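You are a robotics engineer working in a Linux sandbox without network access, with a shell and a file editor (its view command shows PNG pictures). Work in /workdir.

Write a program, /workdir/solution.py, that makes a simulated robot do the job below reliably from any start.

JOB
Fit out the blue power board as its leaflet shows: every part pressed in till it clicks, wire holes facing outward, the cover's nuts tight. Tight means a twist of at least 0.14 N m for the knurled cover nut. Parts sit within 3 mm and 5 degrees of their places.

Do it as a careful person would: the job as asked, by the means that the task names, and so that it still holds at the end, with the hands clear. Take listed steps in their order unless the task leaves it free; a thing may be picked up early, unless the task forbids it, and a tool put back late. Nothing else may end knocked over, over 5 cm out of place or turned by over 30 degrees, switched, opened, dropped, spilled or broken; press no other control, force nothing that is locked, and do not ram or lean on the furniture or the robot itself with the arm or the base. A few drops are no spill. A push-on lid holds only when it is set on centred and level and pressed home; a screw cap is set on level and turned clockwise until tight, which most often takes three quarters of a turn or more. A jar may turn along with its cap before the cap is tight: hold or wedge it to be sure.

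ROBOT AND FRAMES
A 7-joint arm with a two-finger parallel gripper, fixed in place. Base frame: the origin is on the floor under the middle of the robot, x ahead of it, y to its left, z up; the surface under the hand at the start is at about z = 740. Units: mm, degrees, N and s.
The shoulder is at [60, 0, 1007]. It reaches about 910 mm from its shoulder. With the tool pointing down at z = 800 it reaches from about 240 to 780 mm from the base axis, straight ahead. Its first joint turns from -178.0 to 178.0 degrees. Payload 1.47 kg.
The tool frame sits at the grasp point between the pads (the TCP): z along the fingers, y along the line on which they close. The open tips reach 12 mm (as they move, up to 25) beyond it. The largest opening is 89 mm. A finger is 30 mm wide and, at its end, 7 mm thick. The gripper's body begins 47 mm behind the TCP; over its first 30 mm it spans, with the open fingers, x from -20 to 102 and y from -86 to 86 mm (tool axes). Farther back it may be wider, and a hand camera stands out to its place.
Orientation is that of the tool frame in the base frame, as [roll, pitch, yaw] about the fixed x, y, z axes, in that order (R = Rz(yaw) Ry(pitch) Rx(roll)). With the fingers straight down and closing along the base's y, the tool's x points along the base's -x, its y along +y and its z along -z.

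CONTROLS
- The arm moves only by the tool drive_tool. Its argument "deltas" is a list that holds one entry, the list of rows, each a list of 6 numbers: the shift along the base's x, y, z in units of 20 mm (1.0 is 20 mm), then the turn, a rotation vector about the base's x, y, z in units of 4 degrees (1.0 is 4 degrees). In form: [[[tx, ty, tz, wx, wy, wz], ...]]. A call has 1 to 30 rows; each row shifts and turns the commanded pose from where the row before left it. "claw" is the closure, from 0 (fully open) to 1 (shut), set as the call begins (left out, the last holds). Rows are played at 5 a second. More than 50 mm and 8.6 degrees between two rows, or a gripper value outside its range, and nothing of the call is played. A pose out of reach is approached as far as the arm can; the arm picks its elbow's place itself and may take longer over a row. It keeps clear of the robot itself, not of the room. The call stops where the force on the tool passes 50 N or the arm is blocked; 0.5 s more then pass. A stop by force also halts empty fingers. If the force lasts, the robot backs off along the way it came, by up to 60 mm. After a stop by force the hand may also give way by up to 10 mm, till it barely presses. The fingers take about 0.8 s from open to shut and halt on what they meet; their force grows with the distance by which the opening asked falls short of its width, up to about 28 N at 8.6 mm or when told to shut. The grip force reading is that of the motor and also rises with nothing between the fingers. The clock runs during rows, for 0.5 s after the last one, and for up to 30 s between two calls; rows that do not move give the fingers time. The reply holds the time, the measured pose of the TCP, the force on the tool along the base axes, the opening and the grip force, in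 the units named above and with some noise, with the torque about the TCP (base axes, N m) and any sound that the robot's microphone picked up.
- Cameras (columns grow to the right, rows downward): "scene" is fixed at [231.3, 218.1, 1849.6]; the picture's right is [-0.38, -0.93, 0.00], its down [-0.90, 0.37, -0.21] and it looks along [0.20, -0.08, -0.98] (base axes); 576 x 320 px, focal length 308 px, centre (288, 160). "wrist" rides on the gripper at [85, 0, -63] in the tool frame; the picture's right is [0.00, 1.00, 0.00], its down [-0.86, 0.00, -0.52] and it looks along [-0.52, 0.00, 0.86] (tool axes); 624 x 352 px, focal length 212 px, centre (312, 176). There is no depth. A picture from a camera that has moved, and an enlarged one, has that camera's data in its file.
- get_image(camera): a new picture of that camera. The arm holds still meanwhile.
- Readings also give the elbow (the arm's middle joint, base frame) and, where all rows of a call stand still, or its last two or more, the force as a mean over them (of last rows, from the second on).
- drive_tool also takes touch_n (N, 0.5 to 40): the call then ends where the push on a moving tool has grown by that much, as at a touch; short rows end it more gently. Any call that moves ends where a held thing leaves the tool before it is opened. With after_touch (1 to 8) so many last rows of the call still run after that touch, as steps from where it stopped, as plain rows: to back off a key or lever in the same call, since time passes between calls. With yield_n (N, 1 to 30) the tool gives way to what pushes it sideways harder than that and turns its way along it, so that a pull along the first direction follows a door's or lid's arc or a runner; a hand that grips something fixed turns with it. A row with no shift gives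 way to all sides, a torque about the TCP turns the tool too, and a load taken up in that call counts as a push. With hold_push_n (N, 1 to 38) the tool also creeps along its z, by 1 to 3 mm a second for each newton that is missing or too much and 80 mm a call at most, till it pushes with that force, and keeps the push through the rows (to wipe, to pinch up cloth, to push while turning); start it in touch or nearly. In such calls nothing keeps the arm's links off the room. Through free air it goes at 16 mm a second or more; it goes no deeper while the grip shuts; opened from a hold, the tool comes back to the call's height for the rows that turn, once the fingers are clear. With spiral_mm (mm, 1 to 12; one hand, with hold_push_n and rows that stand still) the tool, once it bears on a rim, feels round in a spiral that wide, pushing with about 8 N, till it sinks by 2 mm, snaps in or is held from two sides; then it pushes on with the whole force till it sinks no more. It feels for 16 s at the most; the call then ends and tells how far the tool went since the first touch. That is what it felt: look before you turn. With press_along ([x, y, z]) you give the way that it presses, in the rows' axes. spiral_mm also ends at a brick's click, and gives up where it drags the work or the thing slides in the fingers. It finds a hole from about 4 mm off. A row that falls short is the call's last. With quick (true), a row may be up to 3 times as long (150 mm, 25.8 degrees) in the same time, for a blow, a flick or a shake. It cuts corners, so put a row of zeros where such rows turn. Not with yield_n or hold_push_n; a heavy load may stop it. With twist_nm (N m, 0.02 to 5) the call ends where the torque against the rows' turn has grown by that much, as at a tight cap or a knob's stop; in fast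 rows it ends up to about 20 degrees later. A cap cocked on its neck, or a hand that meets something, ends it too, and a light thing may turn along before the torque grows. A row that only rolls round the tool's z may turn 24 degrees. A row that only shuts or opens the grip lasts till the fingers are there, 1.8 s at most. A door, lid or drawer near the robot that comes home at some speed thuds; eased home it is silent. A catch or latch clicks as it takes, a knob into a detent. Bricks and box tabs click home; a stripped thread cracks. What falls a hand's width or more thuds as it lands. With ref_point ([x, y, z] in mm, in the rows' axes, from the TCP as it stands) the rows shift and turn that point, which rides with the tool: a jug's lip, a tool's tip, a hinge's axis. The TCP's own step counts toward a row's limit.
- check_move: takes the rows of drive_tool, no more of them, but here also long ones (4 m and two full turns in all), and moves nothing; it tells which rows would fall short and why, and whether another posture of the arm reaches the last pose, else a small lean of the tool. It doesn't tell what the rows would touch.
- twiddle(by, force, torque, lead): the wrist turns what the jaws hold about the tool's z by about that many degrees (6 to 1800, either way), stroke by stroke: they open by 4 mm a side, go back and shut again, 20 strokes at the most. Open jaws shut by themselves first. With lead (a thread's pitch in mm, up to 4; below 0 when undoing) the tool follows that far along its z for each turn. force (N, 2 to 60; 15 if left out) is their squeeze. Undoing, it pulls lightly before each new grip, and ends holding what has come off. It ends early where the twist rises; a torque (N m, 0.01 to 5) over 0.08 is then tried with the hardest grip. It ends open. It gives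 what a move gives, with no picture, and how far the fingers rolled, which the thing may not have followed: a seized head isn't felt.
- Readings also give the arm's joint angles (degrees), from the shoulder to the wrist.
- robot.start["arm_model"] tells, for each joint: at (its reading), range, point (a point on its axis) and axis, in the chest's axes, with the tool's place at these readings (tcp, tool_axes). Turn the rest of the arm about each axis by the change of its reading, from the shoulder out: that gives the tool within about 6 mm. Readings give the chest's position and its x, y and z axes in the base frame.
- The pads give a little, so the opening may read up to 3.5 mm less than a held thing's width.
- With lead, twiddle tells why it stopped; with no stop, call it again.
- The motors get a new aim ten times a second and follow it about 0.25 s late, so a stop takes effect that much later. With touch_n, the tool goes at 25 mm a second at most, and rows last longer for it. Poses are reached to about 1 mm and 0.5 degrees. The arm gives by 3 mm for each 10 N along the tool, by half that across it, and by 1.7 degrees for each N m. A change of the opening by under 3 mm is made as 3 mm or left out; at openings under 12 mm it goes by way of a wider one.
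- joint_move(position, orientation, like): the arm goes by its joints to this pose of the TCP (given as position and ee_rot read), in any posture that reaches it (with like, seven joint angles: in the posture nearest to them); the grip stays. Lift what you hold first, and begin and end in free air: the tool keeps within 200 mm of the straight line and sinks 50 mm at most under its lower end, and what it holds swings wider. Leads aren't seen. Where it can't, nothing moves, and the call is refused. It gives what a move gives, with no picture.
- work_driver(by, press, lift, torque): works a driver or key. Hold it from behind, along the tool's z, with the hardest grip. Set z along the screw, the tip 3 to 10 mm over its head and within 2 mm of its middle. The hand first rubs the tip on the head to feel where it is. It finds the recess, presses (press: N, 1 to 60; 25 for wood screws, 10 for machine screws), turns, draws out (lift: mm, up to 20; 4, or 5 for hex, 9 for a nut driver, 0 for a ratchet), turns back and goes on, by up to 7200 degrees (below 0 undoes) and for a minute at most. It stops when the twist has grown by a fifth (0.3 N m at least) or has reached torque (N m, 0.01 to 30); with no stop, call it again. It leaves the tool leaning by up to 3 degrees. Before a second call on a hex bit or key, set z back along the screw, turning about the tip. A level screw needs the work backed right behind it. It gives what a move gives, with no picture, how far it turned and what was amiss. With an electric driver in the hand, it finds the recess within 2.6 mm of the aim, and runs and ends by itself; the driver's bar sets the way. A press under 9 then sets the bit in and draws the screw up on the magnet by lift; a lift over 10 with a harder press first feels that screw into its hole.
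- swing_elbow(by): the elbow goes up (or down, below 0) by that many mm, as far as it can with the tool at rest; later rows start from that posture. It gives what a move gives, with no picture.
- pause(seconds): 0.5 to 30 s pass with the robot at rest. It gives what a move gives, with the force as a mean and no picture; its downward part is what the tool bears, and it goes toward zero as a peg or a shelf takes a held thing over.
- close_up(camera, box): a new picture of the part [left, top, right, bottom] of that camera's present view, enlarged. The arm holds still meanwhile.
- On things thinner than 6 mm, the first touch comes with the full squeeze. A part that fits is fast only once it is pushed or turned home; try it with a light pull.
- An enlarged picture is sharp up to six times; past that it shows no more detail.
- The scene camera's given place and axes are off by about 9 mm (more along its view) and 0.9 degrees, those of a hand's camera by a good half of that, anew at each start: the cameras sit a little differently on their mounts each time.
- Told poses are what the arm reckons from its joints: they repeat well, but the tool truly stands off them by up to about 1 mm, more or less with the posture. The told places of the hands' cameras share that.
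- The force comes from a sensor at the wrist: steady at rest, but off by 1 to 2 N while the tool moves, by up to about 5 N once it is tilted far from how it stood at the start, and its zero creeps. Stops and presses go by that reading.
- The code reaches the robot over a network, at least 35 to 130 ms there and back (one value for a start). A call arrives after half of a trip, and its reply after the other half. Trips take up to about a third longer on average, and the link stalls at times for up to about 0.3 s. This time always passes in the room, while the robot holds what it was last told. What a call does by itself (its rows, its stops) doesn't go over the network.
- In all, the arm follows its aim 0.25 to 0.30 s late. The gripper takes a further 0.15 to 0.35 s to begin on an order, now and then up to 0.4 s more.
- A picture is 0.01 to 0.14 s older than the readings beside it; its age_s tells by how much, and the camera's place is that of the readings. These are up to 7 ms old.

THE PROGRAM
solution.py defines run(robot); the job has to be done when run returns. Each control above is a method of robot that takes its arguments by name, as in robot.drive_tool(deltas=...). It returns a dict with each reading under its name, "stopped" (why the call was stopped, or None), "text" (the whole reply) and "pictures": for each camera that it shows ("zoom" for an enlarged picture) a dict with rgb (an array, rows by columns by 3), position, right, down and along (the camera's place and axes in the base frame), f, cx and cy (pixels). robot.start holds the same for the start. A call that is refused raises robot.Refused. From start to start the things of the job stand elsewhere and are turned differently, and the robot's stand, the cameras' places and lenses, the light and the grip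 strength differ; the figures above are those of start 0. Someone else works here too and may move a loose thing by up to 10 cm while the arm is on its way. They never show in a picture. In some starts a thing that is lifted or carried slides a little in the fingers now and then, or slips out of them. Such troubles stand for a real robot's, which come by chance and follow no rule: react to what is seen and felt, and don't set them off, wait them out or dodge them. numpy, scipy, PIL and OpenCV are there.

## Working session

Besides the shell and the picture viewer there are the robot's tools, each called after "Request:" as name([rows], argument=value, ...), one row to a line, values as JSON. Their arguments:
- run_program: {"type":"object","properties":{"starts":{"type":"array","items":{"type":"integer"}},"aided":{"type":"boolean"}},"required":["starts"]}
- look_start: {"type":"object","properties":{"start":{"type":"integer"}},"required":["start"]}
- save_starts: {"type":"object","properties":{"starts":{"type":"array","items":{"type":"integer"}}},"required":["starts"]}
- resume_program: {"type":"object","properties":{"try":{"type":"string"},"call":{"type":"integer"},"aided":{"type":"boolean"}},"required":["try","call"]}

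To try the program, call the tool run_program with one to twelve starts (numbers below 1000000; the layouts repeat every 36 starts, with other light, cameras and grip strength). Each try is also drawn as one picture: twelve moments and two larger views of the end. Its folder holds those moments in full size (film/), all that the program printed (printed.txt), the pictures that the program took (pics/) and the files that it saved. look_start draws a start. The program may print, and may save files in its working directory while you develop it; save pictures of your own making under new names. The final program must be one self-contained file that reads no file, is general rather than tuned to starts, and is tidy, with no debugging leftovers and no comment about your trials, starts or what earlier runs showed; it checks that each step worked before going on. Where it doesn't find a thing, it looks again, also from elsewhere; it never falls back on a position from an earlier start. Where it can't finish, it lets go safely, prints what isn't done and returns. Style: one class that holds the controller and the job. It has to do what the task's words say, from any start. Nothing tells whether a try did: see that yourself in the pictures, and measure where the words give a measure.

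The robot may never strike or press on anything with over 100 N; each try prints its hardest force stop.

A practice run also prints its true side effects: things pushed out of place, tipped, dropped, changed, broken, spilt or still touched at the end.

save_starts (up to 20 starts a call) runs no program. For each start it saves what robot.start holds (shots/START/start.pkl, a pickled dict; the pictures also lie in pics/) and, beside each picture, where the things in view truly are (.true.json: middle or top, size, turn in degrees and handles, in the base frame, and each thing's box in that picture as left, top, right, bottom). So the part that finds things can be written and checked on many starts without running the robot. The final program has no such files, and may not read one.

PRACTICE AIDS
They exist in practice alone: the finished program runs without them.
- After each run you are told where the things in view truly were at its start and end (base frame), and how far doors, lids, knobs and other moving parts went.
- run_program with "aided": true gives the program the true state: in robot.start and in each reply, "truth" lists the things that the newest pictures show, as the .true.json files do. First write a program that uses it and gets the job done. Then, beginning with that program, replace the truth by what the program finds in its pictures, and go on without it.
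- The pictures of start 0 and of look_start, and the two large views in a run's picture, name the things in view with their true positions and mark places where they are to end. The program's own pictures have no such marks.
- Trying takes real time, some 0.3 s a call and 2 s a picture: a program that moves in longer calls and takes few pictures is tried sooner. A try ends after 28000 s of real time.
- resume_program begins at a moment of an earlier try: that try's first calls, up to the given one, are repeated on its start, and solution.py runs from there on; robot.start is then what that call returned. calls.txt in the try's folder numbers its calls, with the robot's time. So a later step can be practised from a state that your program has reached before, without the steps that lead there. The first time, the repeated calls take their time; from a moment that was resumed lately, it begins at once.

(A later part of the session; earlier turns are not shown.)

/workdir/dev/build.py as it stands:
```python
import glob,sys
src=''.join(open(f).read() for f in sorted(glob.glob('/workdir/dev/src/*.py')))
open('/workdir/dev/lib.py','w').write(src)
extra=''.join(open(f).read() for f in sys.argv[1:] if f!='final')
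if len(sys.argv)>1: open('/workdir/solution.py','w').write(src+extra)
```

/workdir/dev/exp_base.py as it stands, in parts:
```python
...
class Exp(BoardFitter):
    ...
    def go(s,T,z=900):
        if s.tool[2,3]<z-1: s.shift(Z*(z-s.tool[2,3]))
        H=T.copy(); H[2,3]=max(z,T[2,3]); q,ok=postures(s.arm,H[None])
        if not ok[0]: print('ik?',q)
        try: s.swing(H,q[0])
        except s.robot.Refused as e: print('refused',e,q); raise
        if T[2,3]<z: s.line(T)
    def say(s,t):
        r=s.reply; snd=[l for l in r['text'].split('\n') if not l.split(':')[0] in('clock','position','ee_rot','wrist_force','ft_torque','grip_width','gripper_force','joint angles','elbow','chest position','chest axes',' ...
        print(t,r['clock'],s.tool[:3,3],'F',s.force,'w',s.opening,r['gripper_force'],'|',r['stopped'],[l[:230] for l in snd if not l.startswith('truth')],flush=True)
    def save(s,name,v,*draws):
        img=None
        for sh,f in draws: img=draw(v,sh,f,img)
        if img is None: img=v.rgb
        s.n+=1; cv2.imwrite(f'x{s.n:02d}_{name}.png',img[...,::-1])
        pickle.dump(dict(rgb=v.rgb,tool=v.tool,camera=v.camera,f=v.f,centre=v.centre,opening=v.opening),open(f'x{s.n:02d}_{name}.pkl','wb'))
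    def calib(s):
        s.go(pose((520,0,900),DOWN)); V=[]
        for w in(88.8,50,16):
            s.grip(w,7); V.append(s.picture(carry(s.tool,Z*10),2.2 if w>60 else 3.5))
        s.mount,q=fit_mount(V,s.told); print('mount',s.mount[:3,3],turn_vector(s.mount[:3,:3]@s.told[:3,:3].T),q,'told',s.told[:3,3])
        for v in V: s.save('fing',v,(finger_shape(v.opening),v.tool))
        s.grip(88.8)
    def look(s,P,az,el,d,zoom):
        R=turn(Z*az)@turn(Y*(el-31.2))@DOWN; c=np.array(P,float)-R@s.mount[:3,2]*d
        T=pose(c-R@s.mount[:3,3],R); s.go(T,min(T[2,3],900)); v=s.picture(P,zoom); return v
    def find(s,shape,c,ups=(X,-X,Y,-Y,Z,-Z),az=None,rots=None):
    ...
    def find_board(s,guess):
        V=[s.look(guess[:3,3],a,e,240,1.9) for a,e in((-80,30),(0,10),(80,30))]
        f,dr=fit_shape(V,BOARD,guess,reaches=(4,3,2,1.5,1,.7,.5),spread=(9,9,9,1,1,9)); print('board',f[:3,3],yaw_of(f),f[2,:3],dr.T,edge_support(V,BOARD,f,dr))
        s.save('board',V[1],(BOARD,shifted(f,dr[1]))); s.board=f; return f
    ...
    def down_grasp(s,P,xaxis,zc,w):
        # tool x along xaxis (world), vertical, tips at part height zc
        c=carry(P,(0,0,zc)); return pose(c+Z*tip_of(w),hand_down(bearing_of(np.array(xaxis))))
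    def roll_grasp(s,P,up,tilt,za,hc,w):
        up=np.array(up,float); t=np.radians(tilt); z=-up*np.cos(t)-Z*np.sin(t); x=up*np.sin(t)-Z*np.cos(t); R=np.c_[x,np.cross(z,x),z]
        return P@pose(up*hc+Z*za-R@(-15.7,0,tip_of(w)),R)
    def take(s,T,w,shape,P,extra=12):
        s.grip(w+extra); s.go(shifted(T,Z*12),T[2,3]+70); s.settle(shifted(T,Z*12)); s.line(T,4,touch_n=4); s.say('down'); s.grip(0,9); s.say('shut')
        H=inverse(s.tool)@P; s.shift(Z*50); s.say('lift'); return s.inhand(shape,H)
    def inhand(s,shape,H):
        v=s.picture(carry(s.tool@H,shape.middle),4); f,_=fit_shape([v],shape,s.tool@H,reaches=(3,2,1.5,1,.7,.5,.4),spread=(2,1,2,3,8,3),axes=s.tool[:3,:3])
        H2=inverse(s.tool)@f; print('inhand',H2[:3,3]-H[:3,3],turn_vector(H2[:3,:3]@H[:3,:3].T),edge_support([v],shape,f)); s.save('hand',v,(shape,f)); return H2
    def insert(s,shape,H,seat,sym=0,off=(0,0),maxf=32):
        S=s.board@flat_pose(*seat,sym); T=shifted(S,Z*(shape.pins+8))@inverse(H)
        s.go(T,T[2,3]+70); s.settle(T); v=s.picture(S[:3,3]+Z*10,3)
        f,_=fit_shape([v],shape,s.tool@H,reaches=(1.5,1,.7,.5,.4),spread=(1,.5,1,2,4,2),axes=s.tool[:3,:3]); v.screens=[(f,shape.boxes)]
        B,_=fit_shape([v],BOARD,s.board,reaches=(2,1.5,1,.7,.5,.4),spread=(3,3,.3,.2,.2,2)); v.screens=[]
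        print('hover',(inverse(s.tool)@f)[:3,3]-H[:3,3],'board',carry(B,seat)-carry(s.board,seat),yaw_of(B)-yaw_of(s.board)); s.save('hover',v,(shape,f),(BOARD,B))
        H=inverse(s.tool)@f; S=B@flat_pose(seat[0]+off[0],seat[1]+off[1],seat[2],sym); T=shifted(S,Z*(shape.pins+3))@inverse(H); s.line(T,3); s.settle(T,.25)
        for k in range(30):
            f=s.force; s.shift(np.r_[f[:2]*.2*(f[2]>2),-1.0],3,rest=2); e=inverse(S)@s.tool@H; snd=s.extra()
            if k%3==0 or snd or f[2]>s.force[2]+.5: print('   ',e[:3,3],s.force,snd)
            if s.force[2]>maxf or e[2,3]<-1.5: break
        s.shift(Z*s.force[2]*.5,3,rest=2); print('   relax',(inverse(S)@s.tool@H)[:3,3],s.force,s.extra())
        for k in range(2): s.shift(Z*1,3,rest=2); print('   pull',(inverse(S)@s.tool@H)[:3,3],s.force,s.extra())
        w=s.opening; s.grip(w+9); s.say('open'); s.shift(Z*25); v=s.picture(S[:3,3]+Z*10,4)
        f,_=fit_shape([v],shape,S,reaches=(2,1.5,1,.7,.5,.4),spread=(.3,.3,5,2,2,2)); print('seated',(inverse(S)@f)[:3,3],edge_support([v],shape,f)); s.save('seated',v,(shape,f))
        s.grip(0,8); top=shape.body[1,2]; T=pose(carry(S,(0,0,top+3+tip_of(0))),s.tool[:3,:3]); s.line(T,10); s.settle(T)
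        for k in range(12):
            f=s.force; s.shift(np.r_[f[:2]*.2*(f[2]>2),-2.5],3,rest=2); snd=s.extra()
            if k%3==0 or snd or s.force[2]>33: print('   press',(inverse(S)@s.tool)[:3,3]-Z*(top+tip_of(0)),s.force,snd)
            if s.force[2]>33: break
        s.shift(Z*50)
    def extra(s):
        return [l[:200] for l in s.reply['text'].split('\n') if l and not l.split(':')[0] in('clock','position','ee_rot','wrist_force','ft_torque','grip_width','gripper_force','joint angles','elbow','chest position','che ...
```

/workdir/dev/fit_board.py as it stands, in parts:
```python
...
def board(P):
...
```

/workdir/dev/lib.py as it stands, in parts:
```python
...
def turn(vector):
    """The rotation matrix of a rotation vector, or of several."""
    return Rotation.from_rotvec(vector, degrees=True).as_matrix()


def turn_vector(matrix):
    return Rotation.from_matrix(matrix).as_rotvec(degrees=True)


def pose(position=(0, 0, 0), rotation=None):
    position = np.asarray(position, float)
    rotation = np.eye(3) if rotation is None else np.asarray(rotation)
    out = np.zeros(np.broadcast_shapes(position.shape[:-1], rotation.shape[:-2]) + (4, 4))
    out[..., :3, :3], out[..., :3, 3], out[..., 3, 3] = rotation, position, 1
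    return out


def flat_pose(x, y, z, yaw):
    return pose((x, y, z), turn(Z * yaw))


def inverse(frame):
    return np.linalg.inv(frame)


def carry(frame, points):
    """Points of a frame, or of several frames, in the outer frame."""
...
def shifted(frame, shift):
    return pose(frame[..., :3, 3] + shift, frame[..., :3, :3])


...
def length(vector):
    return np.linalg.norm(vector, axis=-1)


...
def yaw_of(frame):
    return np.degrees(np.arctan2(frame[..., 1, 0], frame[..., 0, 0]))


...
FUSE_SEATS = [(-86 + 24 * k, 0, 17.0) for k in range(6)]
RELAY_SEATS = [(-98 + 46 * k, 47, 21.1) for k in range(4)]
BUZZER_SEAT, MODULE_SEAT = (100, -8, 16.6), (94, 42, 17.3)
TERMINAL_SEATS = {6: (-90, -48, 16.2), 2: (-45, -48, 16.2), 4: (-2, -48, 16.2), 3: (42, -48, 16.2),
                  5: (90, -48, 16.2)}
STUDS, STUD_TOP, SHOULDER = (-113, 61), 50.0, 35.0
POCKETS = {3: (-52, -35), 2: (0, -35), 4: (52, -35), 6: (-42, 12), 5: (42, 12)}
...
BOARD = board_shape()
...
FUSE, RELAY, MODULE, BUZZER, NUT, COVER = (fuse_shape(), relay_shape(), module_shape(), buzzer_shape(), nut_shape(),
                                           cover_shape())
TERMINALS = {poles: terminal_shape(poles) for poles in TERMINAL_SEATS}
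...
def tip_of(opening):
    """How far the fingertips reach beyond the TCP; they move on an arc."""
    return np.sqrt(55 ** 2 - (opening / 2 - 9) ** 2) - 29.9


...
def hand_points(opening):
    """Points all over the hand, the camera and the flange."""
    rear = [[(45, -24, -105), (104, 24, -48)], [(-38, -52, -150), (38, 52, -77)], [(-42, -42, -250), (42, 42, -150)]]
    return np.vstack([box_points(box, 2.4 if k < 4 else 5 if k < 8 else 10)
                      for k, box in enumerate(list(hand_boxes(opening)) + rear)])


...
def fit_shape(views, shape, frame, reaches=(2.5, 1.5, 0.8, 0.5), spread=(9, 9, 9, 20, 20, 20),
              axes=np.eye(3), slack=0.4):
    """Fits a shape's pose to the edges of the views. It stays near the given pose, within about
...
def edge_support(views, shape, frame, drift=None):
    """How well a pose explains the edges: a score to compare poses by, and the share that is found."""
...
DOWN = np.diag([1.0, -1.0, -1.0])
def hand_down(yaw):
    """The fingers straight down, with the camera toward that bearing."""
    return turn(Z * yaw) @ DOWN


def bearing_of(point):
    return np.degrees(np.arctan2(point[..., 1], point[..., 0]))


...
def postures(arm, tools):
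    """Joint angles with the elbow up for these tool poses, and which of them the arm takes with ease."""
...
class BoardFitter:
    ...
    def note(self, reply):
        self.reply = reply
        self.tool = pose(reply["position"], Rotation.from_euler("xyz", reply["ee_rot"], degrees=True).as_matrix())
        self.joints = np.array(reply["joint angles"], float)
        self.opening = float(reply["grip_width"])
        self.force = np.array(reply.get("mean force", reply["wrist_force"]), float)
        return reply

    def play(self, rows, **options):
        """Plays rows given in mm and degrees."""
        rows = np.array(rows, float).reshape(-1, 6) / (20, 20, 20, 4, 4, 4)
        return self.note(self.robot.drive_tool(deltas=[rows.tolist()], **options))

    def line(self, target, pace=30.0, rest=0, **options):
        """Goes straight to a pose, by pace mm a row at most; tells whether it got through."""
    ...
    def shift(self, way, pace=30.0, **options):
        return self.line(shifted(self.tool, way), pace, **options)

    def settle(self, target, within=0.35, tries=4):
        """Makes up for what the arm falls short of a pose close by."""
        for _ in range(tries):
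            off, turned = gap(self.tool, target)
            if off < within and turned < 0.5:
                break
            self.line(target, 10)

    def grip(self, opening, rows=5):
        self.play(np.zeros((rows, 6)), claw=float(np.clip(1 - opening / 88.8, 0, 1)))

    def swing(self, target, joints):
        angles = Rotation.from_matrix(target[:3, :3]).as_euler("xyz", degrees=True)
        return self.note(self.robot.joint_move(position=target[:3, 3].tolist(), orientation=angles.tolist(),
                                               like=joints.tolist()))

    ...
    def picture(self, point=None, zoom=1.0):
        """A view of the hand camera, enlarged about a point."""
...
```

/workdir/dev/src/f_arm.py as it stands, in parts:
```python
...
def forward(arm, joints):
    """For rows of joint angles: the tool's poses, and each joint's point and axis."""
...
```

View /workdir/pics/a.png

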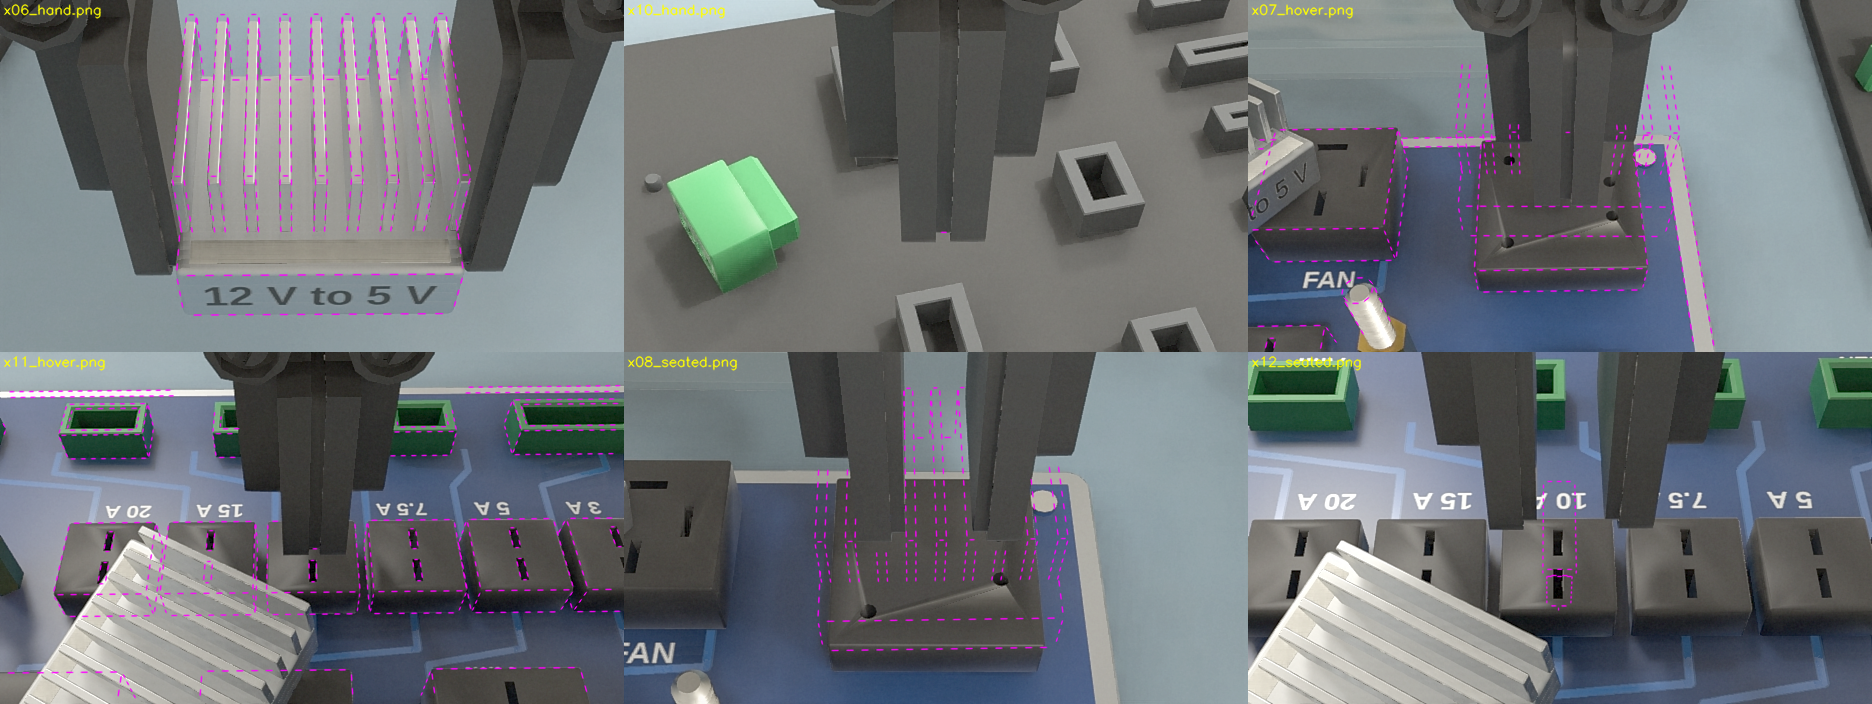

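```bash
cd /workdir && cat >> dev/exp_base.py <<'E'
    def roll(s,shape,c,za,hc,w_of,place=None,tilt=60,drop=0.0):
        P=s.find(shape,c); up=np.round(P[2,:3]); half=abs(up)@shape.body[1]; a=np.cross(up,Z); w=abs(a)@(shape.body[1]-shape.body[0])
        T=s.roll_grasp(P,up,tilt,za,-half+hc,w); q,ok=postures(s.arm,np.array([T,shifted(T,Z*70)])); print('roll ik',q[0],ok)
        if not ok.all(): return None
        s.grip(w+12); s.go(shifted(T,Z*15),T[2,3]+70); s.settle(shifted(T,Z*15)); s.line(T,3,touch_n=3); s.say('down'); print('  at',(inverse(T)@s.tool)[:3,3]); s.grip(0,9); s.say('shut')
        H=inverse(s.tool)@P; s.shift(Z*60); s.say('lift'); H=s.inhand(shape,H)
        if place is None:
            best=None
            for yaw in range(0,360,15):
                S=flat_pose(c[0],c[1],740+shape.pins,yaw); T=S@inverse(H); q,ok=postures(s.arm,T[None]); cost=np.abs(q[0]-s.joints).max()
                if ok[0] and (best is None or cost<best[0]): best=cost,S
            S=best[1]
        else:
            S=min(place,key=lambda S:np.abs(postures(s.arm,(S@inverse(H))[None])[0][0]-s.joints).max())
        T=shifted(S,Z*15)@inverse(H); print('low hand',carry(S@inverse(H),hand_points(round(w)))[:,2].min())
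        s.go(T,T[2,3]+60); s.say('there'); H=s.inhand(shape,H); T=shifted(S,Z*6)@inverse(H); s.settle(T)
        s.shift(-Z*(8-drop),1.5,touch_n=1.5); s.say('set'); print('   pose',(inverse(S)@s.tool@H)[:3,3],turn_vector((inverse(S)@s.tool@H)[:3,:3]))
        s.grip(w+12); s.shift(Z*50); s.grip(88.8); return S
E
cat > dev/exp1.py <<'E'
def run(robot):
    s=Exp(robot); s.calib()
    B=s.find_board(flat_pose(545,53,740,-89))
    P=s.find(MODULE,(367,362,754),[Z]); 
    H=s.take(s.down_grasp(P,P[:3,1]*np.sign(P[0,1]+P[1,1]),3,40),40,MODULE,P); s.insert(MODULE,H,MODULE_SEAT)
    s.grip(88.8)
    R=np.array([turn(Z*y)@turn(Y*t) for y in range(0,180,8) for t in range(-32,33,8)])
    P=s.find(FUSE,(595,-173,756),rots=R)
    c=carry(P,(0,0,6)); a=P[:3,1]*np.sign(P[1,1]); T=pose((c[0],c[1],756.5+tip_of(5)),hand_down(bearing_of(a)))
    Pv=flat_pose(c[0],c[1],P[2,3],yaw_of(P)); H=s.take(T,5,FUSE,Pv,14)
    s.insert(FUSE,H,FUSE_SEATS[3],0 if (inverse(H)[0,1]>0) else 180)
    s.grip(88.8)
    for shape,c,za,hc,seat in((RELAY,(345,166,754),14,6,RELAY_SEATS[1]),(RELAY,(540,404,754),14,6,RELAY_SEATS[0]),(TERMINALS[5],(380,-76,747),11,2,TERMINAL_SEATS[5])):
        S=s.roll(shape,c,za,hc,None)
        if S is None: continue
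        P=s.find(shape,carry(S,shape.middle))
        if P[2,2]<.95: continue
        ax=P[:3,1]*np.sign(P[:3,1]@P[:3,3]*[1,1,0]).sum(); ax=P[:3,1]*np.sign(P[:2,1]@P[:2,3]); 
        if shape is RELAY: ax=P[:3,0]*np.sign(P[:2,0]@P[:2,3])
        w=28 if shape is RELAY else 29
        H=s.take(s.down_grasp(P,ax,5,w),w,shape,P); s.insert(shape,H,seat); s.grip(88.8)
    tray=flat_pose(583.2,-207,740,-90)
    for c,n in(((452,-309,742),5),((356,-325,742),6)):
        S=s.roll(FUSE,c,7,.7,None,place=[tray@flat_pose(*POCKETS[n],15+1,y) for y in(90,-90)])
        if S is not None: s.find(FUSE,S[:3,3]+Z*0,rots=R)
E
python3 dev/build.py dev/exp_base.py dev/exp1.py
```

```text
(no output)
```

Request:
run_program(starts=[36])

```text
start 36: the program crashed; ended at 269 s after 215 calls; force stops 0; side effects: none; picture: runs/010_start36/film.png
truly, at the start (base frame, mm): blue power board middle [545.0, 53.0, 765.0], turned -89.0 degrees; clear fuse cover middle [665.0, 76.0, 747.0], turned -89.0 degrees; black relay middle [540.0, 404.0, 754.0], turned -136.0 degrees; grey relay middle [345.0, 166.0, 754.0], turned -28.0 degrees; yellow relay middle [668.0, 371.0, 754.0], turned 118.0 degrees; teal relay middle [620.0, 232.0, 761.0], turned 169.0 degrees; purple blade fuse middle [356.0, -325.0, 742.0], turned 132.0 degrees; orange blade fuse middle [452.0, -309.0, 742.0], turned -26.0 degrees; brown blade fuse middle [744.0, -298.0, 742.0], turned -75.0 degrees; red blade fuse middle [595.0, -173.0, 756.0], turned -12.0 degrees; blue blade fuse middle [673.0, -306.0, 742.0], turned 130.0 degrees; yellow blade fuse middle [469.0, -217.0, 749.0], turned -178.0 degrees; finned converter module middle [367.0, 362.0, 754.0], turned -167.0 degrees; round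 alarm buzzer middle [697.0, -76.0, 751.0], turned -34.0 degrees; six pole terminal middle [798.0, -312.0, 747.0], turned -86.0 degrees; two pole terminal middle [645.0, -138.0, 753.0], turned 113.0 degrees
truly, at the end (base frame, mm): blue power board middle [541.0, 53.0, 765.0], turned -89.0 degrees; clear fuse cover middle [665.0, 76.0, 747.0], turned -89.0 degrees; grey relay middle [344.0, 166.0, 758.0], turned -59.0 degrees; yellow relay middle [668.0, 371.0, 754.0], turned 118.0 degrees; teal relay middle [620.0, 232.0, 761.0], turned 169.0 degrees; purple blade fuse middle [356.0, -325.0, 742.0], turned 132.0 degrees; orange blade fuse middle [452.0, -309.0, 742.0], turned -26.0 degrees; brown blade fuse middle [744.0, -298.0, 742.0], turned -75.0 degrees; red blade fuse middle [540.0, 67.0, 761.0], turned -89.0 degrees; blue blade fuse middle [673.0, -306.0, 742.0], turned 130.0 degrees; yellow blade fuse middle [469.0, -217.0, 749.0], turned -178.0 degrees; finned converter module middle [585.0, -41.0, 766.0], turned -89.0 degrees; round alarm buzzer middle [697.0, -76.0, 751.0], turned -34.0 degrees; six pole terminal middle [798.0, -312.0, 747.0], turned -86.0 degrees; two pole terminal middle [645.0, -138.0, 753.0], turned 113.0 degrees; four pole terminal middle [634.0, -215.0, 753.0], turned 108.0 degrees
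 [-2.41  0.17 28.98] []
   relax [-0.16 -0.28  0.88] [12.55  1.11  2.47] []
   pull [-0.12  1.56  1.07] [10.29  1.21  2.39] []
   pull [-0.18  1.5   1.07] [10.8   0.87  0.45] []
open 200.5 [539.4  66.4 785.1] F [0.12 0.   0.  ] w 14.0 0.1 | None []
seated [ 0.03 -0.02 -0.73] (np.float64(22.600486361517614), np.float64(0.5531085671497047))
   press [-0.21  0.08  2.39] [-2.11 -0.23  5.18] []
   press [0.2  0.87 1.39] [-5.19 -0.96 16.4 ] []
   press [0.21 1.27 1.09] [-5.42 -0.77 27.46] []
   press [0.11 1.48 0.99] [-5.99 -0.68 35.37] []
find [[87.23, 0.63], [63.79, 0.54], [54.93, 0.51]] [345.29 166.03 754.  ] low 739.8464512725909 up [ 1.   -0.    0.02] yaw -17.86255081331268 [[-0.05 -0.06  0.1 ]
 [ 0.14 -0.1  -0.04]
 [-0.    0.05 -0.05]]
roll ik [ 66.41  13.24   0.01 154.4  -77.14  61.12 165.74] [ True  True]
down 242.2 [327.8 176.6 773. ] F [-0.1  0.9 -0.6] w 40.3 0.0 | None []
  at [ 0.55 -0.6  -0.35]
shut 245.2 [327.7 176.6 773. ] F [-0.04  0.73  0.06] w 28.1 27.8 | None []
lift 246.2 [326.9 175.6 832.4] F [-0.3  0.6 -0.3] w 28.1 27.9 | None []
inhand [ 0.7  -0.63  0.21] [1.34 1.46 0.49] (np.float64(86.39772574966749), np.float64(0.8242811907111256))
low hand 749.1889059876802
there 251.4 [354.5 149.2 793. ] F [ 0.3 -0.5 -0.6] w 28.1 27.9 | None []
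inhand [-0.07 -0.02  0.08] [ 0.08 -0.02  0.29] (np.float64(87.81044114749103), np.float64(0.8396413638543689))
set 256.7 [355.1 149.7 778.9] F [ 0.3 -0.6 -0.3] w 28.1 27.4 | stopped in row 6: the force on the tool changed by as much as was asked; the commanded pose now lies on the row's line, as far along as the tool got ["stopped in row 6: the force on the tool changed by as much as was asked; the commanded pose now lies on the row's line, as far along as the tool got"]
   pose [ 0.11 -0.19  0.05] [-0.12  0.15 -0.11]
find [[91.91, 0.72], [48.94, 0.52], [46.12, 0.51]] [344.23 166.46 757.98] low 739.6484655395875 up [-0.03 -0.01  1.  ] yaw -58.85030072669944 [[ 0.18 -0.28  0.1 ]
 [ 0.17 -0.06 -0.11]
 [ 0.03  0.08 -0.11]]
Traceback (most recent call last):
  File "solution.py", line 901, in run
    ax=P[:3,1]*np.sign(P[:3,1]@P[:3,3]*[1,1,0]).sum(); ax=P[:3,1]*np.sign(P[:2,1]@P[:2,3]);
                       ~~~~~~~~~~~~~~~^~~~~~~~
TypeError: can't multiply sequence by non-int of type 'numpy.float64'
```

```bash
cd /workdir && grep -v '^ \[' runs/010_start36/printed.txt | cut -c1-200 | head -130
```

```text
mount [ 84.54   5.12 -64.95] [-0.05 -0.17 -0.03] 0.950266934770852 told [ 86.    0.3 -64.7]
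board [544.57  52.79 740.49] -88.82502224429619 [-0. -0.  1.] [[ 0.63 -0.51 -0.11]
find [[327.69, 0.72], [44.21, 0.36], [2.83, 0.3]] [366.86 362.58 755.24] low 741.1786383455837 up [ 0. -0.  1.] yaw -166.69556387889423 [[ 0.31  0.16 -0.47]
down 40.1 [367.5 362.2 774.2] F [ 0.3  0.1 -0.1] w 51.8 0.1 | None []
shut 43.1 [367.1 362.1 774. ] F [0.09 0.04 0.04] w 40.0 27.5 | None []
lift 44.1 [367.  361.7 823.7] F [ 0.1  0.2 -0.8] w 40.0 27.2 | None []
inhand [-0.66  0.15  1.06] [ 0.04 -0.3   0.09] (np.float64(380.676064576391), np.float64(0.7757234043416472))
ik? [[ -4.64  17.72  -0.   111.04   0.77  51.43 173.64]]
hover [ 0.17 -0.   -0.08] board [ 0.73 -0.05  0.41] -0.07700121302424634
    [0.19 0.34 7.82] [-0.06  0.09 -0.37] []
    [0.29 0.23 6.12] [-0.7  -0.13  2.99] []
    [0.1  0.58 5.62] [-0.61 -0.08  6.49] []
    [0.09 0.18 4.52] [-1.9   0.09  9.17] []
    [0.29 0.28 3.72] [-1.29  0.   12.1 ] []
    [0.15 0.22 1.02] [-0.37  0.71 11.93] []
    [-0.1   0.28  0.42] [ 0.27 -0.14 11.91] ['heard: snap']
    [-0.05  0.33  0.42] [-0.93 -0.01 14.78] []
    [ 0.    0.58 -0.38] [-2.53  0.95 19.44] []
    [-0.05  0.72 -0.68] [-1.97  0.74 22.21] []
   relax [ 0.03 -0.78 -2.18] [ 9.28 -1.29  1.91] []
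   pull [ 0.13 -0.98 -2.18] [ 8.84 -0.91  0.89] []
   pull [ 0.1  -2.38 -1.98] [ 8.08 -0.89 -0.02] []
open 99.3 [586.3 -40.8 783.7] F [ 0.07 -0.05  0.12] w 49.3 0.0 | None []
seated [ 0.04 -0.15  0.36] (np.float64(306.8680032309564), np.float64(0.6583845932347574))
   press [-0.22  0.13  0.67] [-0.05 -0.05 -0.01] []
   press [-0.22 -0.07  0.07] [-3.69  0.29 11.66] []
   press [-0.22 -0.07 -0.03] [-4.75  0.23 23.29] []
   press [-0.23 -0.17 -0.03] [-5.51  0.27 33.78] []
find [[35.7, 0.7], [20.96, 0.53], [15.57, 0.44]] [ 595.99 -171.56  756.47] low 746.8393751066394 up [0.2  0.05 0.98] yaw 167.2086086329034 [[ 0.22 -0.15 -0.07]
down 139.8 [ 597.  -172.1  781.6] F [-0.3 -0.2 -0.1] w 18.4 0.1 | None []
shut 142.8 [ 596.7 -171.7  781.2] F [-1.61  0.41  0.25] w 5.0 26.2 | None []
lift 143.9 [ 596.8 -172.1  830.8] F [-0.5 -0.1 -0.2] w 5.0 26.7 | None []
inhand [-0.87 -0.2  -0.74] [ 0.35 -5.34 -0.2 ] (np.float64(11.849560356971661), np.float64(0.5696656883134302))
hover [-0.04 -0.02  0.  ] board [-0.96  0.18 -0.19] -0.026669229477988665
    [-0.5  -1.04  8.92] [-0.1   0.01  0.19] []
    [-0.11 -1.25  7.82] [0.43 0.25 3.21] []
    [-0.16 -1.49  7.12] [-0.67 -0.61  6.42] []
    [-0.13 -1.84  5.82] [-1.36 -0.09  9.71] []
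    [-0.03 -1.48  4.43] [-1.14 -0.23 12.8 ] []
    [-0.23 -1.22  2.44] [-1.5  -0.56 14.22] []
    [-0.23 -1.21  2.35] [-2.12 -0.05 17.48] []
    [-0.13 -1.25  2.26] [-2.9  -0.65 22.16] []
    [-0.02 -1.2   2.17] [-3.48 -1.17 26.68] []
    [-0.07 -0.78  0.58] [-1.48  0.23 26.47] ['heard: snap']
    [-0.07 -0.83  0.59] [-2.41  0.17 28.98] []
   relax [-0.16 -0.28  0.88] [12.55  1.11  2.47] []
   pull [-0.12  1.56  1.07] [10.29  1.21  2.39] []
   pull [-0.18  1.5   1.07] [10.8   0.87  0.45] []
open 200.5 [539.4  66.4 785.1] F [0.12 0.   0.  ] w 14.0 0.1 | None []
seated [ 0.03 -0.02 -0.73] (np.float64(22.600486361517614), np.float64(0.5531085671497047))
   press [-0.21  0.08  2.39] [-2.11 -0.23  5.18] []
   press [0.2  0.87 1.39] [-5.19 -0.96 16.4 ] []
   press [0.21 1.27 1.09] [-5.42 -0.77 27.46] []
   press [0.11 1.48 0.99] [-5.99 -0.68 35.37] []
find [[87.23, 0.63], [63.79, 0.54], [54.93, 0.51]] [345.29 166.03 754.  ] low 739.8464512725909 up [ 1.   -0.    0.02] yaw -17.86255081331268 [[-0.05 -0.06  0.1 ]
roll ik [ 66.41  13.24   0.01 154.4  -77.14  61.12 165.74] [ True  True]
down 242.2 [327.8 176.6 773. ] F [-0.1  0.9 -0.6] w 40.3 0.0 | None []
  at [ 0.55 -0.6  -0.35]
shut 245.2 [327.7 176.6 773. ] F [-0.04  0.73  0.06] w 28.1 27.8 | None []
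lift 246.2 [326.9 175.6 832.4] F [-0.3  0.6 -0.3] w 28.1 27.9 | None []
inhand [ 0.7  -0.63  0.21] [1.34 1.46 0.49] (np.float64(86.39772574966749), np.float64(0.8242811907111256))
low hand 749.1889059876802
there 251.4 [354.5 149.2 793. ] F [ 0.3 -0.5 -0.6] w 28.1 27.9 | None []
inhand [-0.07 -0.02  0.08] [ 0.08 -0.02  0.29] (np.float64(87.81044114749103), np.float64(0.8396413638543689))
set 256.7 [355.1 149.7 778.9] F [ 0.3 -0.6 -0.3] w 28.1 27.4 | stopped in row 6: the force on the tool changed by as much as was asked; the commanded pose now lies on the row's line, as far along as t
   pose [ 0.11 -0.19  0.05] [-0.12  0.15 -0.11]
find [[91.91, 0.72], [48.94, 0.52], [46.12, 0.51]] [344.23 166.46 757.98] low 739.6484655395875 up [-0.03 -0.01  1.  ] yaw -58.85030072669944 [[ 0.18 -0.28  0.1 ]
Traceback (most recent call last):
  File "solution.py", line 901, in run
    ax=P[:3,1]*np.sign(P[:3,1]@P[:3,3]*[1,1,0]).sum(); ax=P[:3,1]*np.sign(P[:2,1]@P[:2,3]);
                       ~~~~~~~~~~~~~~~^~~~~~~~
TypeError: can't multiply sequence by non-int of type 'numpy.float64'
```

```bash
cd /workdir && python3 - <<'E'
t=open('dev/exp_base.py').read()
a=t.index("        for k in range(30):"); b=t.index("    def extra(s)")
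t=t[:a]+'''        s.shift(-Z*5,2,touch_n=2); e=inverse(S)@s.tool@H; print('   touch',e[:3,3]-Z*shape.pins,s.force)
        snap=s.push(lambda:(inverse(S)@s.tool@H)[:3,3],maxf)
        w=s.opening; s.grip(w+7); s.say('open'); s.shift(Z*25); v=s.picture(S[:3,3]+Z*10,4)
        f,_=fit_shape([v],shape,S,reaches=(2,1.5,1,.7,.5,.4),spread=(.3,.3,5,2,2,2)); print('seated',(inverse(S)@f)[:3,3],edge_support([v],shape,f)); s.save('seated',v,(shape,f))
        s.grip(0,8); top=shape.body[1,2]; T=pose(carry(S,(0,0,top+8+tip_of(0))),s.tool[:3,:3]); s.line(T,10); s.settle(T); s.shift(-Z*10,2,touch_n=2)
        s.push(lambda:(inverse(S)@s.tool)[:3,3]-Z*(top+tip_of(0)),36,3)
        s.shift(Z*50)
    def push(s,where,maxf,step=1.6):
        p0=s.tool[:3,3].copy(); sent=np.zeros(3); log=[]; snap=False
        for k in range(22):
            f=s.force; d=np.r_[f[:2]*.2*(f[2]>2),-step]; s.play([np.r_[d,0,0,0],np.zeros(6),np.zeros(6)]); sent+=d; e=where(); snd=s.extra()
            log.append(f'{e[2]:.1f}:{s.force[2]:.0f}'+(str(snd) if snd else '')); snap|=bool(snd)
            if s.force[2]>maxf or e[2]<-1.5 or snap: break
        print('   push',' '.join(log),'end',e,s.force); s.play([np.r_[(s.tool[:3,3]-p0-sent)*.9,0,0,0],np.zeros(6),np.zeros(6)]); print('   relax',s.force); return snap
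'''+t[b:]
open('dev/exp_base.py','w').write(t)
E
cat > dev/exp1.py <<'E'
def run(robot):
    s=Exp(robot); s.calib()
    B=s.find_board(flat_pose(545,53,740,-89))
    R=np.array([turn(Z*y)@turn(Y*t) for y in range(0,180,8) for t in range(-40,41,8)])
    tray=flat_pose(583.2,-207,740,-90)
    for c,n,k in(((452,-309,742),5,1),((356,-325,742),4,0)):
        S=s.roll(FUSE,c,7,.7,None,place=[tray@flat_pose(*POCKETS[n],15+1,y) for y in(90,-90)],drop=2)
        if S is None: continue
        P=s.find(FUSE,S[:3,3]+Z*0,rots=R)
        c=carry(P,(0,0,6)); a=P[:3,1]*np.sign(P[1,1]); T=pose((c[0],c[1],756.5+tip_of(5)),hand_down(bearing_of(a)))
        Pv=flat_pose(c[0],c[1],P[2,3],yaw_of(P)); H=s.take(T,5,FUSE,Pv,14)
        s.insert(FUSE,H,FUSE_SEATS[k],0 if (inverse(H)[0,1]>0) else 180,off=(k*1.2,0)); s.grip(88.8)
    for shape,c,za,hc,seat,off in((RELAY,(345,166,754),14,6,RELAY_SEATS[1],(0,0)),(RELAY,(540,404,754),14,6,RELAY_SEATS[0],(1.5,0)),(TERMINALS[5],(380,-76,747),11,2,TERMINAL_SEATS[5],(0,1.5))):
        S=s.roll(shape,c,za,hc,None)
        if S is None: continue
        P=s.find(shape,carry(S,shape.middle))
        if P[2,2]<.95: continue
        ax=P[:3,1]; w=28 if shape is RELAY else 29
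        q,ok=postures(s.arm,s.down_grasp(P,ax,5,w)[None]); ax=ax if ok[0] else -ax
        H=s.take(s.down_grasp(P,ax,5,w),w,shape,P); s.insert(shape,H,seat,off=off); s.grip(88.8)
    # cover
    C=flat_pose(665,76,740,-89); V=[s.look((665,76,750),a,e,230,2) for a,e in((90,30),(-90,30),(0,0))]
    for v in V: s.save('cover',v,(COVER,C))
    T=s.down_grasp(C,C[:3,0],3,34); s.grip(48); s.go(T,T[2,3]+70); s.grip(0,9); s.say('cover'); H=inverse(s.tool)@C; s.shift(Z*70); s.say('lift')
    s.save('coverhand',s.picture(),(COVER,s.tool@H))
    S=s.board@flat_pose(-26,0,SHOULDER-12,0); T=shifted(S,Z*22)@inverse(H); s.go(T,T[2,3]+30); s.settle(T)
    s.save('coverhover',s.picture(),(COVER,s.tool@H),(BOARD,s.board))
    for x in(-87,87): s.save('coverhole',s.picture(carry(s.tool@H,(x,0,12)),5),(COVER,s.tool@H),(BOARD,s.board))
    for k in range(4):
        s.shift(-Z*8,2,touch_n=2); s.say('cover down'); print((inverse(s.board)@s.tool@H)[:3,3])
        if s.reply['stopped']: break
    s.grip(44); s.shift(Z*60); s.grip(88.8); s.save('coveron',s.look(S[:3,3],90,40,230,2))
    for c,u in(((438,59,746),-113),((421,-211,746),61)):
        P=s.find(NUT,c,[Z]); H=s.take(s.down_grasp(P,X,2.5,22),22,NUT,flat_pose(*P[:2,3],740,0))
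        top=carry(s.board,(u,0,STUD_TOP)); T=pose(top+Z*6-DOWN@H[:3,3],DOWN); s.go(T,T[2,3]+40); s.settle(T); s.save('nuthover',s.picture(top,4),(NUT,s.tool@H),(BOARD,s.board))
        s.shift(-Z*20,2,touch_n=3); s.say('nut touch'); print((inverse(s.board)@s.tool@H)[:3,3])
        for k in range(4):
            s.note(robot.twiddle(by=1440,force=15,torque=0.2,lead=0.8)); s.say('tw'); print((inverse(s.board)@s.tool@H)[:3,3],s.reply['ft_torque'],[k for k in s.reply],s.extra())
            if s.reply['stopped'] or 'twist' in s.reply['text']: break
        s.shift(Z*40); s.grip(88.8); s.save('nuton',s.look(top,90,60,200,5))
E
python3 dev/build.py dev/exp_base.py dev/exp1.py
```

```text
(no output)
```

Request:
run_program(starts=[36])

```text
start 36: the program crashed; ended at 46 s after 33 calls; force stops 0; side effects: pb fuse orange is still touched; picture: runs/011_start36/film.png
truly, at the start (base frame, mm): blue power board middle [545.0, 53.0, 765.0], turned -89.0 degrees; clear fuse cover middle [665.0, 76.0, 747.0], turned -89.0 degrees; black relay middle [540.0, 404.0, 754.0], turned -136.0 degrees; grey relay middle [345.0, 166.0, 754.0], turned -28.0 degrees; yellow relay middle [668.0, 371.0, 754.0], turned 118.0 degrees; teal relay middle [620.0, 232.0, 761.0], turned 169.0 degrees; purple blade fuse middle [356.0, -325.0, 742.0], turned 132.0 degrees; orange blade fuse middle [452.0, -309.0, 742.0], turned -26.0 degrees; brown blade fuse middle [744.0, -298.0, 742.0], turned -75.0 degrees; red blade fuse middle [595.0, -173.0, 756.0], turned -12.0 degrees; blue blade fuse middle [673.0, -306.0, 742.0], turned 130.0 degrees; yellow blade fuse middle [469.0, -217.0, 749.0], turned -178.0 degrees; finned converter module middle [367.0, 362.0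, 754.0], turned -167.0 degrees; round alarm buzzer middle [697.0, -76.0, 751.0], turned -34.0 degrees; six pole terminal middle [798.0, -312.0, 747.0], turned -86.0 degrees; two pole terminal middle [645.0, -138.0, 753.0], turned 113.0 degrees
truly, at the end (base frame, mm): blue power board middle [545.0, 53.0, 765.0], turned -89.0 degrees; clear fuse cover middle [665.0, 76.0, 747.0], turned -89.0 degrees; black relay middle [540.0, 404.0, 754.0], turned -136.0 degrees; grey relay middle [345.0, 166.0, 754.0], turned -28.0 degrees; purple blade fuse middle [356.0, -325.0, 742.0], turned 132.0 degrees; orange blade fuse middle [451.0, -309.0, 826.0], turned -21.0 degrees; brown blade fuse middle [744.0, -298.0, 742.0], turned -75.0 degrees; red blade fuse middle [595.0, -173.0, 756.0], turned -12.0 degrees; blue blade fuse middle [673.0, -306.0, 742.0], turned 130.0 degrees; yellow blade fuse middle [469.0, -217.0, 749.0], turned -178.0 degrees; finned converter module middle [367.0, 362.0, 754.0], turned -167.0 degrees; round alarm buzzer middle [697.0, -76.0, 751.0], turned -34.0 degrees; six pole terminal middle [798.0, -312.0, 747.0], turned -86.0 degrees; two pole terminal middle [645.0, -138.0, 753.0], turned 113.0 degrees; four pole terminal middle [633.0, -215.0, 753.0], turned 108.0 degrees; three pole terminal middle [722.0, -164.0, 747.0], turned -77.0 degrees
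mount [ 84.55   5.13 -64.97] [-0.05 -0.17 -0.03] 0.9543663656982381 told [ 86.    0.3 -64.7]
board [544.47  52.74 740.48] -88.86452421494548 [-0. -0.  1.] [[ 0.25 -0.33  0.08]
 [ 0.87  0.03 -0.9 ]
 [ 0.2  -0.34  0.14]] (np.float64(1694.221919042059), np.float64(0.7438813074909731))
find [[64.39, 0.85], [62.82, 0.79], [0.89, 0.31]] [ 451.89 -309.08  743.01] low 740.5209517088941 up [-1.    0.    0.04] yaw 154.5731518448163 [[ 0.19  0.02 -0.21]
 [-0.14  0.05  0.09]
 [-0.1   0.01  0.1 ]]
roll ik [-49.58  42.4    0.01 149.41 -20.66 -68.46  -5.01] [ True  True]
down 40.8 [ 436.7 -301.6  768.8] F [-0.1  0.9 -0.2] w 31.0 0.1 | None []
  at [ 0.57  0.13 -0.35]
shut 43.6 [ 436.7 -301.6  768.8] F [-0.17  1.04 -0.22] w 19.1 27.9 | None []
lift 44.6 [ 435.7 -301.3  828.4] F [-0.2  0.8 -0.5] w 19.1 28.1 | None []
inhand [0.02 0.21 0.53] [-0.48  0.27  0.31] (np.float64(57.04947178774857), np.float64(0.7891911421587844))
low hand 747.4962714597771
refused it found no way there; nothing moved [[-25.63  16.13   0.03 125.64  50.24  15.87 108.07]]
Traceback (most recent call last):
  File "solution.py", line 890, in run
    S=s.roll(FUSE,c,7,.7,None,place=[tray@flat_pose(*POCKETS[n],15+1,y) for y in(90,-90)],drop=2)
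  File "solution.py", line 881, in roll
    s.go(T,T[2,3]+60); s.say('there'); H=s.inhand(shape,H); T=shifted(S,Z*6)@inverse(H); s.settle(T)
    ~~~~^^^^^^^^^^^^^
  File "solution.py", line 786, in go
    try: s.swing(H,q[0])
         ~~~~~~~^^^^^^^^
  File "solution.py", line 751, in swing
    return self.note(self.robot.joint_move(position=target[:3, 3].tolist(), orientation=angles.tolist(),
                     ~~~~~~~~~~~~~~~~~~~~~^^^^^^^^^^^^^^^^^^^^^^^^^^^^^^^^^^^^^^^^^^^^^^^^^^^^^^^^^^^^^^
Refused: it found no way there; nothing moved
```

```bash
cd /workdir && grep -v '^ \[' runs/011_start36/printed.txt | sed 's/np.float64//g; s/stopped in row.*//' | cut -c1-260 | head -110
```

```text
mount [ 84.55   5.13 -64.97] [-0.05 -0.17 -0.03] 0.9543663656982381 told [ 86.    0.3 -64.7]
board [544.47  52.74 740.48] -88.86452421494548 [-0. -0.  1.] [[ 0.25 -0.33  0.08]
find [[64.39, 0.85], [62.82, 0.79], [0.89, 0.31]] [ 451.89 -309.08  743.01] low 740.5209517088941 up [-1.    0.    0.04] yaw 154.5731518448163 [[ 0.19  0.02 -0.21]
roll ik [-49.58  42.4    0.01 149.41 -20.66 -68.46  -5.01] [ True  True]
down 40.8 [ 436.7 -301.6  768.8] F [-0.1  0.9 -0.2] w 31.0 0.1 | None []
  at [ 0.57  0.13 -0.35]
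shut 43.6 [ 436.7 -301.6  768.8] F [-0.17  1.04 -0.22] w 19.1 27.9 | None []
lift 44.6 [ 435.7 -301.3  828.4] F [-0.2  0.8 -0.5] w 19.1 28.1 | None []
inhand [0.02 0.21 0.53] [-0.48  0.27  0.31] ((57.04947178774857), (0.7891911421587844))
low hand 747.4962714597771
refused it found no way there; nothing moved [[-25.63  16.13   0.03 125.64  50.24  15.87 108.07]]
Traceback (most recent call last):
  File "solution.py", line 890, in run
    S=s.roll(FUSE,c,7,.7,None,place=[tray@flat_pose(*POCKETS[n],15+1,y) for y in(90,-90)],drop=2)
  File "solution.py", line 881, in roll
    s.go(T,T[2,3]+60); s.say('there'); H=s.inhand(shape,H); T=shifted(S,Z*6)@inverse(H); s.settle(T)
    ~~~~^^^^^^^^^^^^^
  File "solution.py", line 786, in go
    try: s.swing(H,q[0])
         ~~~~~~~^^^^^^^^
  File "solution.py", line 751, in swing
    return self.note(self.robot.joint_move(position=target[:3, 3].tolist(), orientation=angles.tolist(),
                     ~~~~~~~~~~~~~~~~~~~~~^^^^^^^^^^^^^^^^^^^^^^^^^^^^^^^^^^^^^^^^^^^^^^^^^^^^^^^^^^^^^^
Refused: it found no way there; nothing moved
```

```bash
cd /workdir && cat >> dev/src/f_arm.py <<'E'
def bent_to(arm, joints, position):
    """The posture with the same wrist that has the TCP at this position."""
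    joints = joints.copy()
    for _ in range(12):
        frame, points, axes = forward(arm, joints[None])
        rows = np.cross(axes[0], frame[0, :3, 3] - points[0])[[0, 1, 3]]
        change = np.linalg.solve(rows @ rows.T + np.eye(3) * 900, rows @ (position - frame[0, :3, 3]))
        joints[[0, 1, 3]] += np.clip(np.degrees(change), -15, 15)
        joints = np.clip(joints, arm.limits[:, 0] + 2, arm.limits[:, 1] - 2)
    return joints


def joint_route(arm, first, last, depth=3):
    """Postures that lead to the last one, so that the TCP keeps near an even arc round the base."""
    a, middle, b = forward(arm, np.array([first, (first + last) / 2, last]))[0][:, :3, 3]
    wanted = (a + b) / 2
    wanted[:2] *= (length(a[:2]) + length(b[:2])) / 2 / length(wanted[:2])
    if depth == 0 or length(middle - wanted) < 35 and middle[2] > wanted[2] - 12 and np.abs(last - first)[0] < 70:
        return [last]
    via = bent_to(arm, (first + last) / 2, wanted)
    return joint_route(arm, first, via, depth - 1) + joint_route(arm, via, last, depth - 1)


E
python3 - <<'E'
t=open('/workdir/dev/exp_base.py').read()
t=t.replace("""        try: s.swing(H,q[0])
        except s.robot.Refused as e: print('refused',e,q); raise
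""","""        r=joint_route(s.arm,s.joints,q[0])
        for k,j in enumerate(r):
            try: s.swing(H if k==len(r)-1 else forward(s.arm,j[None])[0][0],j)
            except s.robot.Refused as e: print('refused',e,s.joints,j); raise
            if s.reply['stopped']: s.say('STOP')
""")
open('/workdir/dev/exp_base.py','w').write(t)
E
python3 dev/build.py dev/exp_base.py dev/exp1.py
```

```text
(no output)
```

Request:
run_program(starts=[36])

```text
start 36: the program ran to its end; ended at 850 s after 428 calls; force stops 0; side effects: none; picture: runs/012_start36/film.png
truly, at the start (base frame, mm): blue power board middle [545.0, 53.0, 765.0], turned -89.0 degrees; clear fuse cover middle [665.0, 76.0, 747.0], turned -89.0 degrees; black relay middle [540.0, 404.0, 754.0], turned -136.0 degrees; grey relay middle [345.0, 166.0, 754.0], turned -28.0 degrees; yellow relay middle [668.0, 371.0, 754.0], turned 118.0 degrees; teal relay middle [620.0, 232.0, 761.0], turned 169.0 degrees; purple blade fuse middle [356.0, -325.0, 742.0], turned 132.0 degrees; orange blade fuse middle [452.0, -309.0, 742.0], turned -26.0 degrees; brown blade fuse middle [744.0, -298.0, 742.0], turned -75.0 degrees; red blade fuse middle [595.0, -173.0, 756.0], turned -12.0 degrees; blue blade fuse middle [673.0, -306.0, 742.0], turned 130.0 degrees; yellow blade fuse middle [469.0, -217.0, 749.0], turned -178.0 degrees; finned converter module middle [367.0, 362.0, 754.0], turned -167.0 degrees; round alarm buzzer middle [697.0, -76.0, 751.0], turned -34.0 degrees; six pole terminal middle [798.0, -312.0, 747.0], turned -86.0 degrees; two pole terminal middle [645.0, -138.0, 753.0], turned 113.0 degrees
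truly, at the end (base frame, mm): blue power board middle [545.0, 52.0, 765.0], turned -89.0 degrees; clear fuse cover middle [544.0, 78.0, 769.0], turned -89.0 degrees; black relay middle [540.0, 404.0, 754.0], turned -136.0 degrees; grey relay middle [590.0, 105.0, 770.0], turned -89.0 degrees; yellow relay middle [668.0, 371.0, 754.0], turned 118.0 degrees; teal relay middle [620.0, 232.0, 761.0], turned 169.0 degrees; purple blade fuse middle [356.0, -325.0, 742.0], turned 132.0 degrees; orange blade fuse middle [543.0, 114.0, 761.0], turned 91.0 degrees; brown blade fuse middle [744.0, -298.0, 742.0], turned -75.0 degrees; red blade fuse middle [595.0, -173.0, 756.0], turned -12.0 degrees; blue blade fuse middle [673.0, -306.0, 742.0], turned 130.0 degrees; yellow blade fuse middle [469.0, -217.0, 749.0], turned -178.0 degrees; finned converter module middle [367.0, 362.0, 754.0], turned -167.0 degrees; round alarm buzzer middle [697.0, -76.0, 751.0], turned -34.0 degrees; six pole terminal middle [798.0, -312.0, 747.0], turned -86.0 degrees; two pole terminal middle [645.0, -138.0, 753.0], turned 113.0 degrees
chest axes', 'fingers rolled', 'strokes', 'pictures'] ['fingers rolled: 205.0', 'strokes: 5', 'stopped: the twist at the wrist rose to the torque asked for']
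find [[51.11, 0.73], [50.53, 0.73], [50.33, 0.73]] [ 421.05 -210.76  747.1 ] low 740.6904610833831 up [0. 0. 1.] yaw -122.40384512547826 [[ 0.09 -0.08 -0.01]
 [-0.03  0.13 -0.1 ]
 [-0.05  0.01  0.05]]
down 662.0 [ 420.5 -210.   768.5] F [-0.7  0.   0.3] w 34.6 0.1 | None []
shut 664.8 [ 420.9 -210.9  768.3] F [-0.66  0.01  0.11] w 22.0 27.5 | None []
lift 665.8 [ 420.5 -210.5  818.5] F [-0.8  0.  -0.2] w 22.0 28.4 | None []
inhand [-0.79  0.12  0.68] [-0.51 -0.46  0.32] (np.float64(43.16597303626871), np.float64(0.6412764584141389))
nut touch 676.1 [546.6  -8.2 817.5] F [-1.2 -0.1  0.2] w 22.0 28.2 | stopped in row 6: the force on the tool changed by as much as was asked; the commanded pose now lies on the row's line, as far along as the tool got ["stopped in row 6: the force on the tool changed by as much as was asked; the commanded pose now lies on the row's line, as far along as the tool got"]
[60.78  0.24 48.27]
tw 738.6 [546.7  -9.  814.9] F [-0.68  0.29 -0.3 ] w 33.8 0.0 | None ['fingers rolled: 1090.0', 'strokes: 7']
[61.65  1.38 45.67] [-0.01, -0.06, -0.01] ['stopped', 'text', 'clock', 'position', 'ee_rot', 'wrist_force', 'mean force', 'ft_torque', 'grip_width', 'gripper_force', 'joint angles', 'elbow', 'chest position', 'chest axes', 'fingers rolled', 'strokes', 'pictures'] ['fingers rolled: 1090.0', 'strokes: 7']
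tw 798.9 [546.4  -9.  812.4] F [-0.26  0.13 -0.99] w 32.8 0.0 | None ['fingers rolled: 880.0', 'strokes: 6']
[61.4   1.22 43.17] [-0.05, -0.06, 0.0] ['stopped', 'text', 'clock', 'position', 'ee_rot', 'wrist_force', 'mean force', 'ft_torque', 'grip_width', 'gripper_force', 'joint angles', 'elbow', 'chest position', 'chest axes', 'fingers rolled', 'strokes', 'pictures'] ['fingers rolled: 880.0', 'strokes: 6']
tw 843.2 [546.1  -9.  811.2] F [-0.7   0.1  -0.31] w 33.5 0.1 | the twist at the wrist rose to the torque asked for ['fingers rolled: 393.0', 'strokes: 5', 'stopped: the twist at the wrist rose to the torque asked for']
[60.89 -0.   41.98] [0.0, -0.08, -0.01] ['stopped', 'text', 'clock', 'position', 'ee_rot', 'wrist_force', 'mean force', 'ft_torque', 'grip_width', 'gripper_force', 'joint angles', 'elbow', 'chest position', 'chest axes', 'fingers rolled', 'strokes', 'pictures'] ['fingers rolled: 393.0', 'strokes: 5', 'stopped: the twist at the wrist rose to the torque asked for']
```

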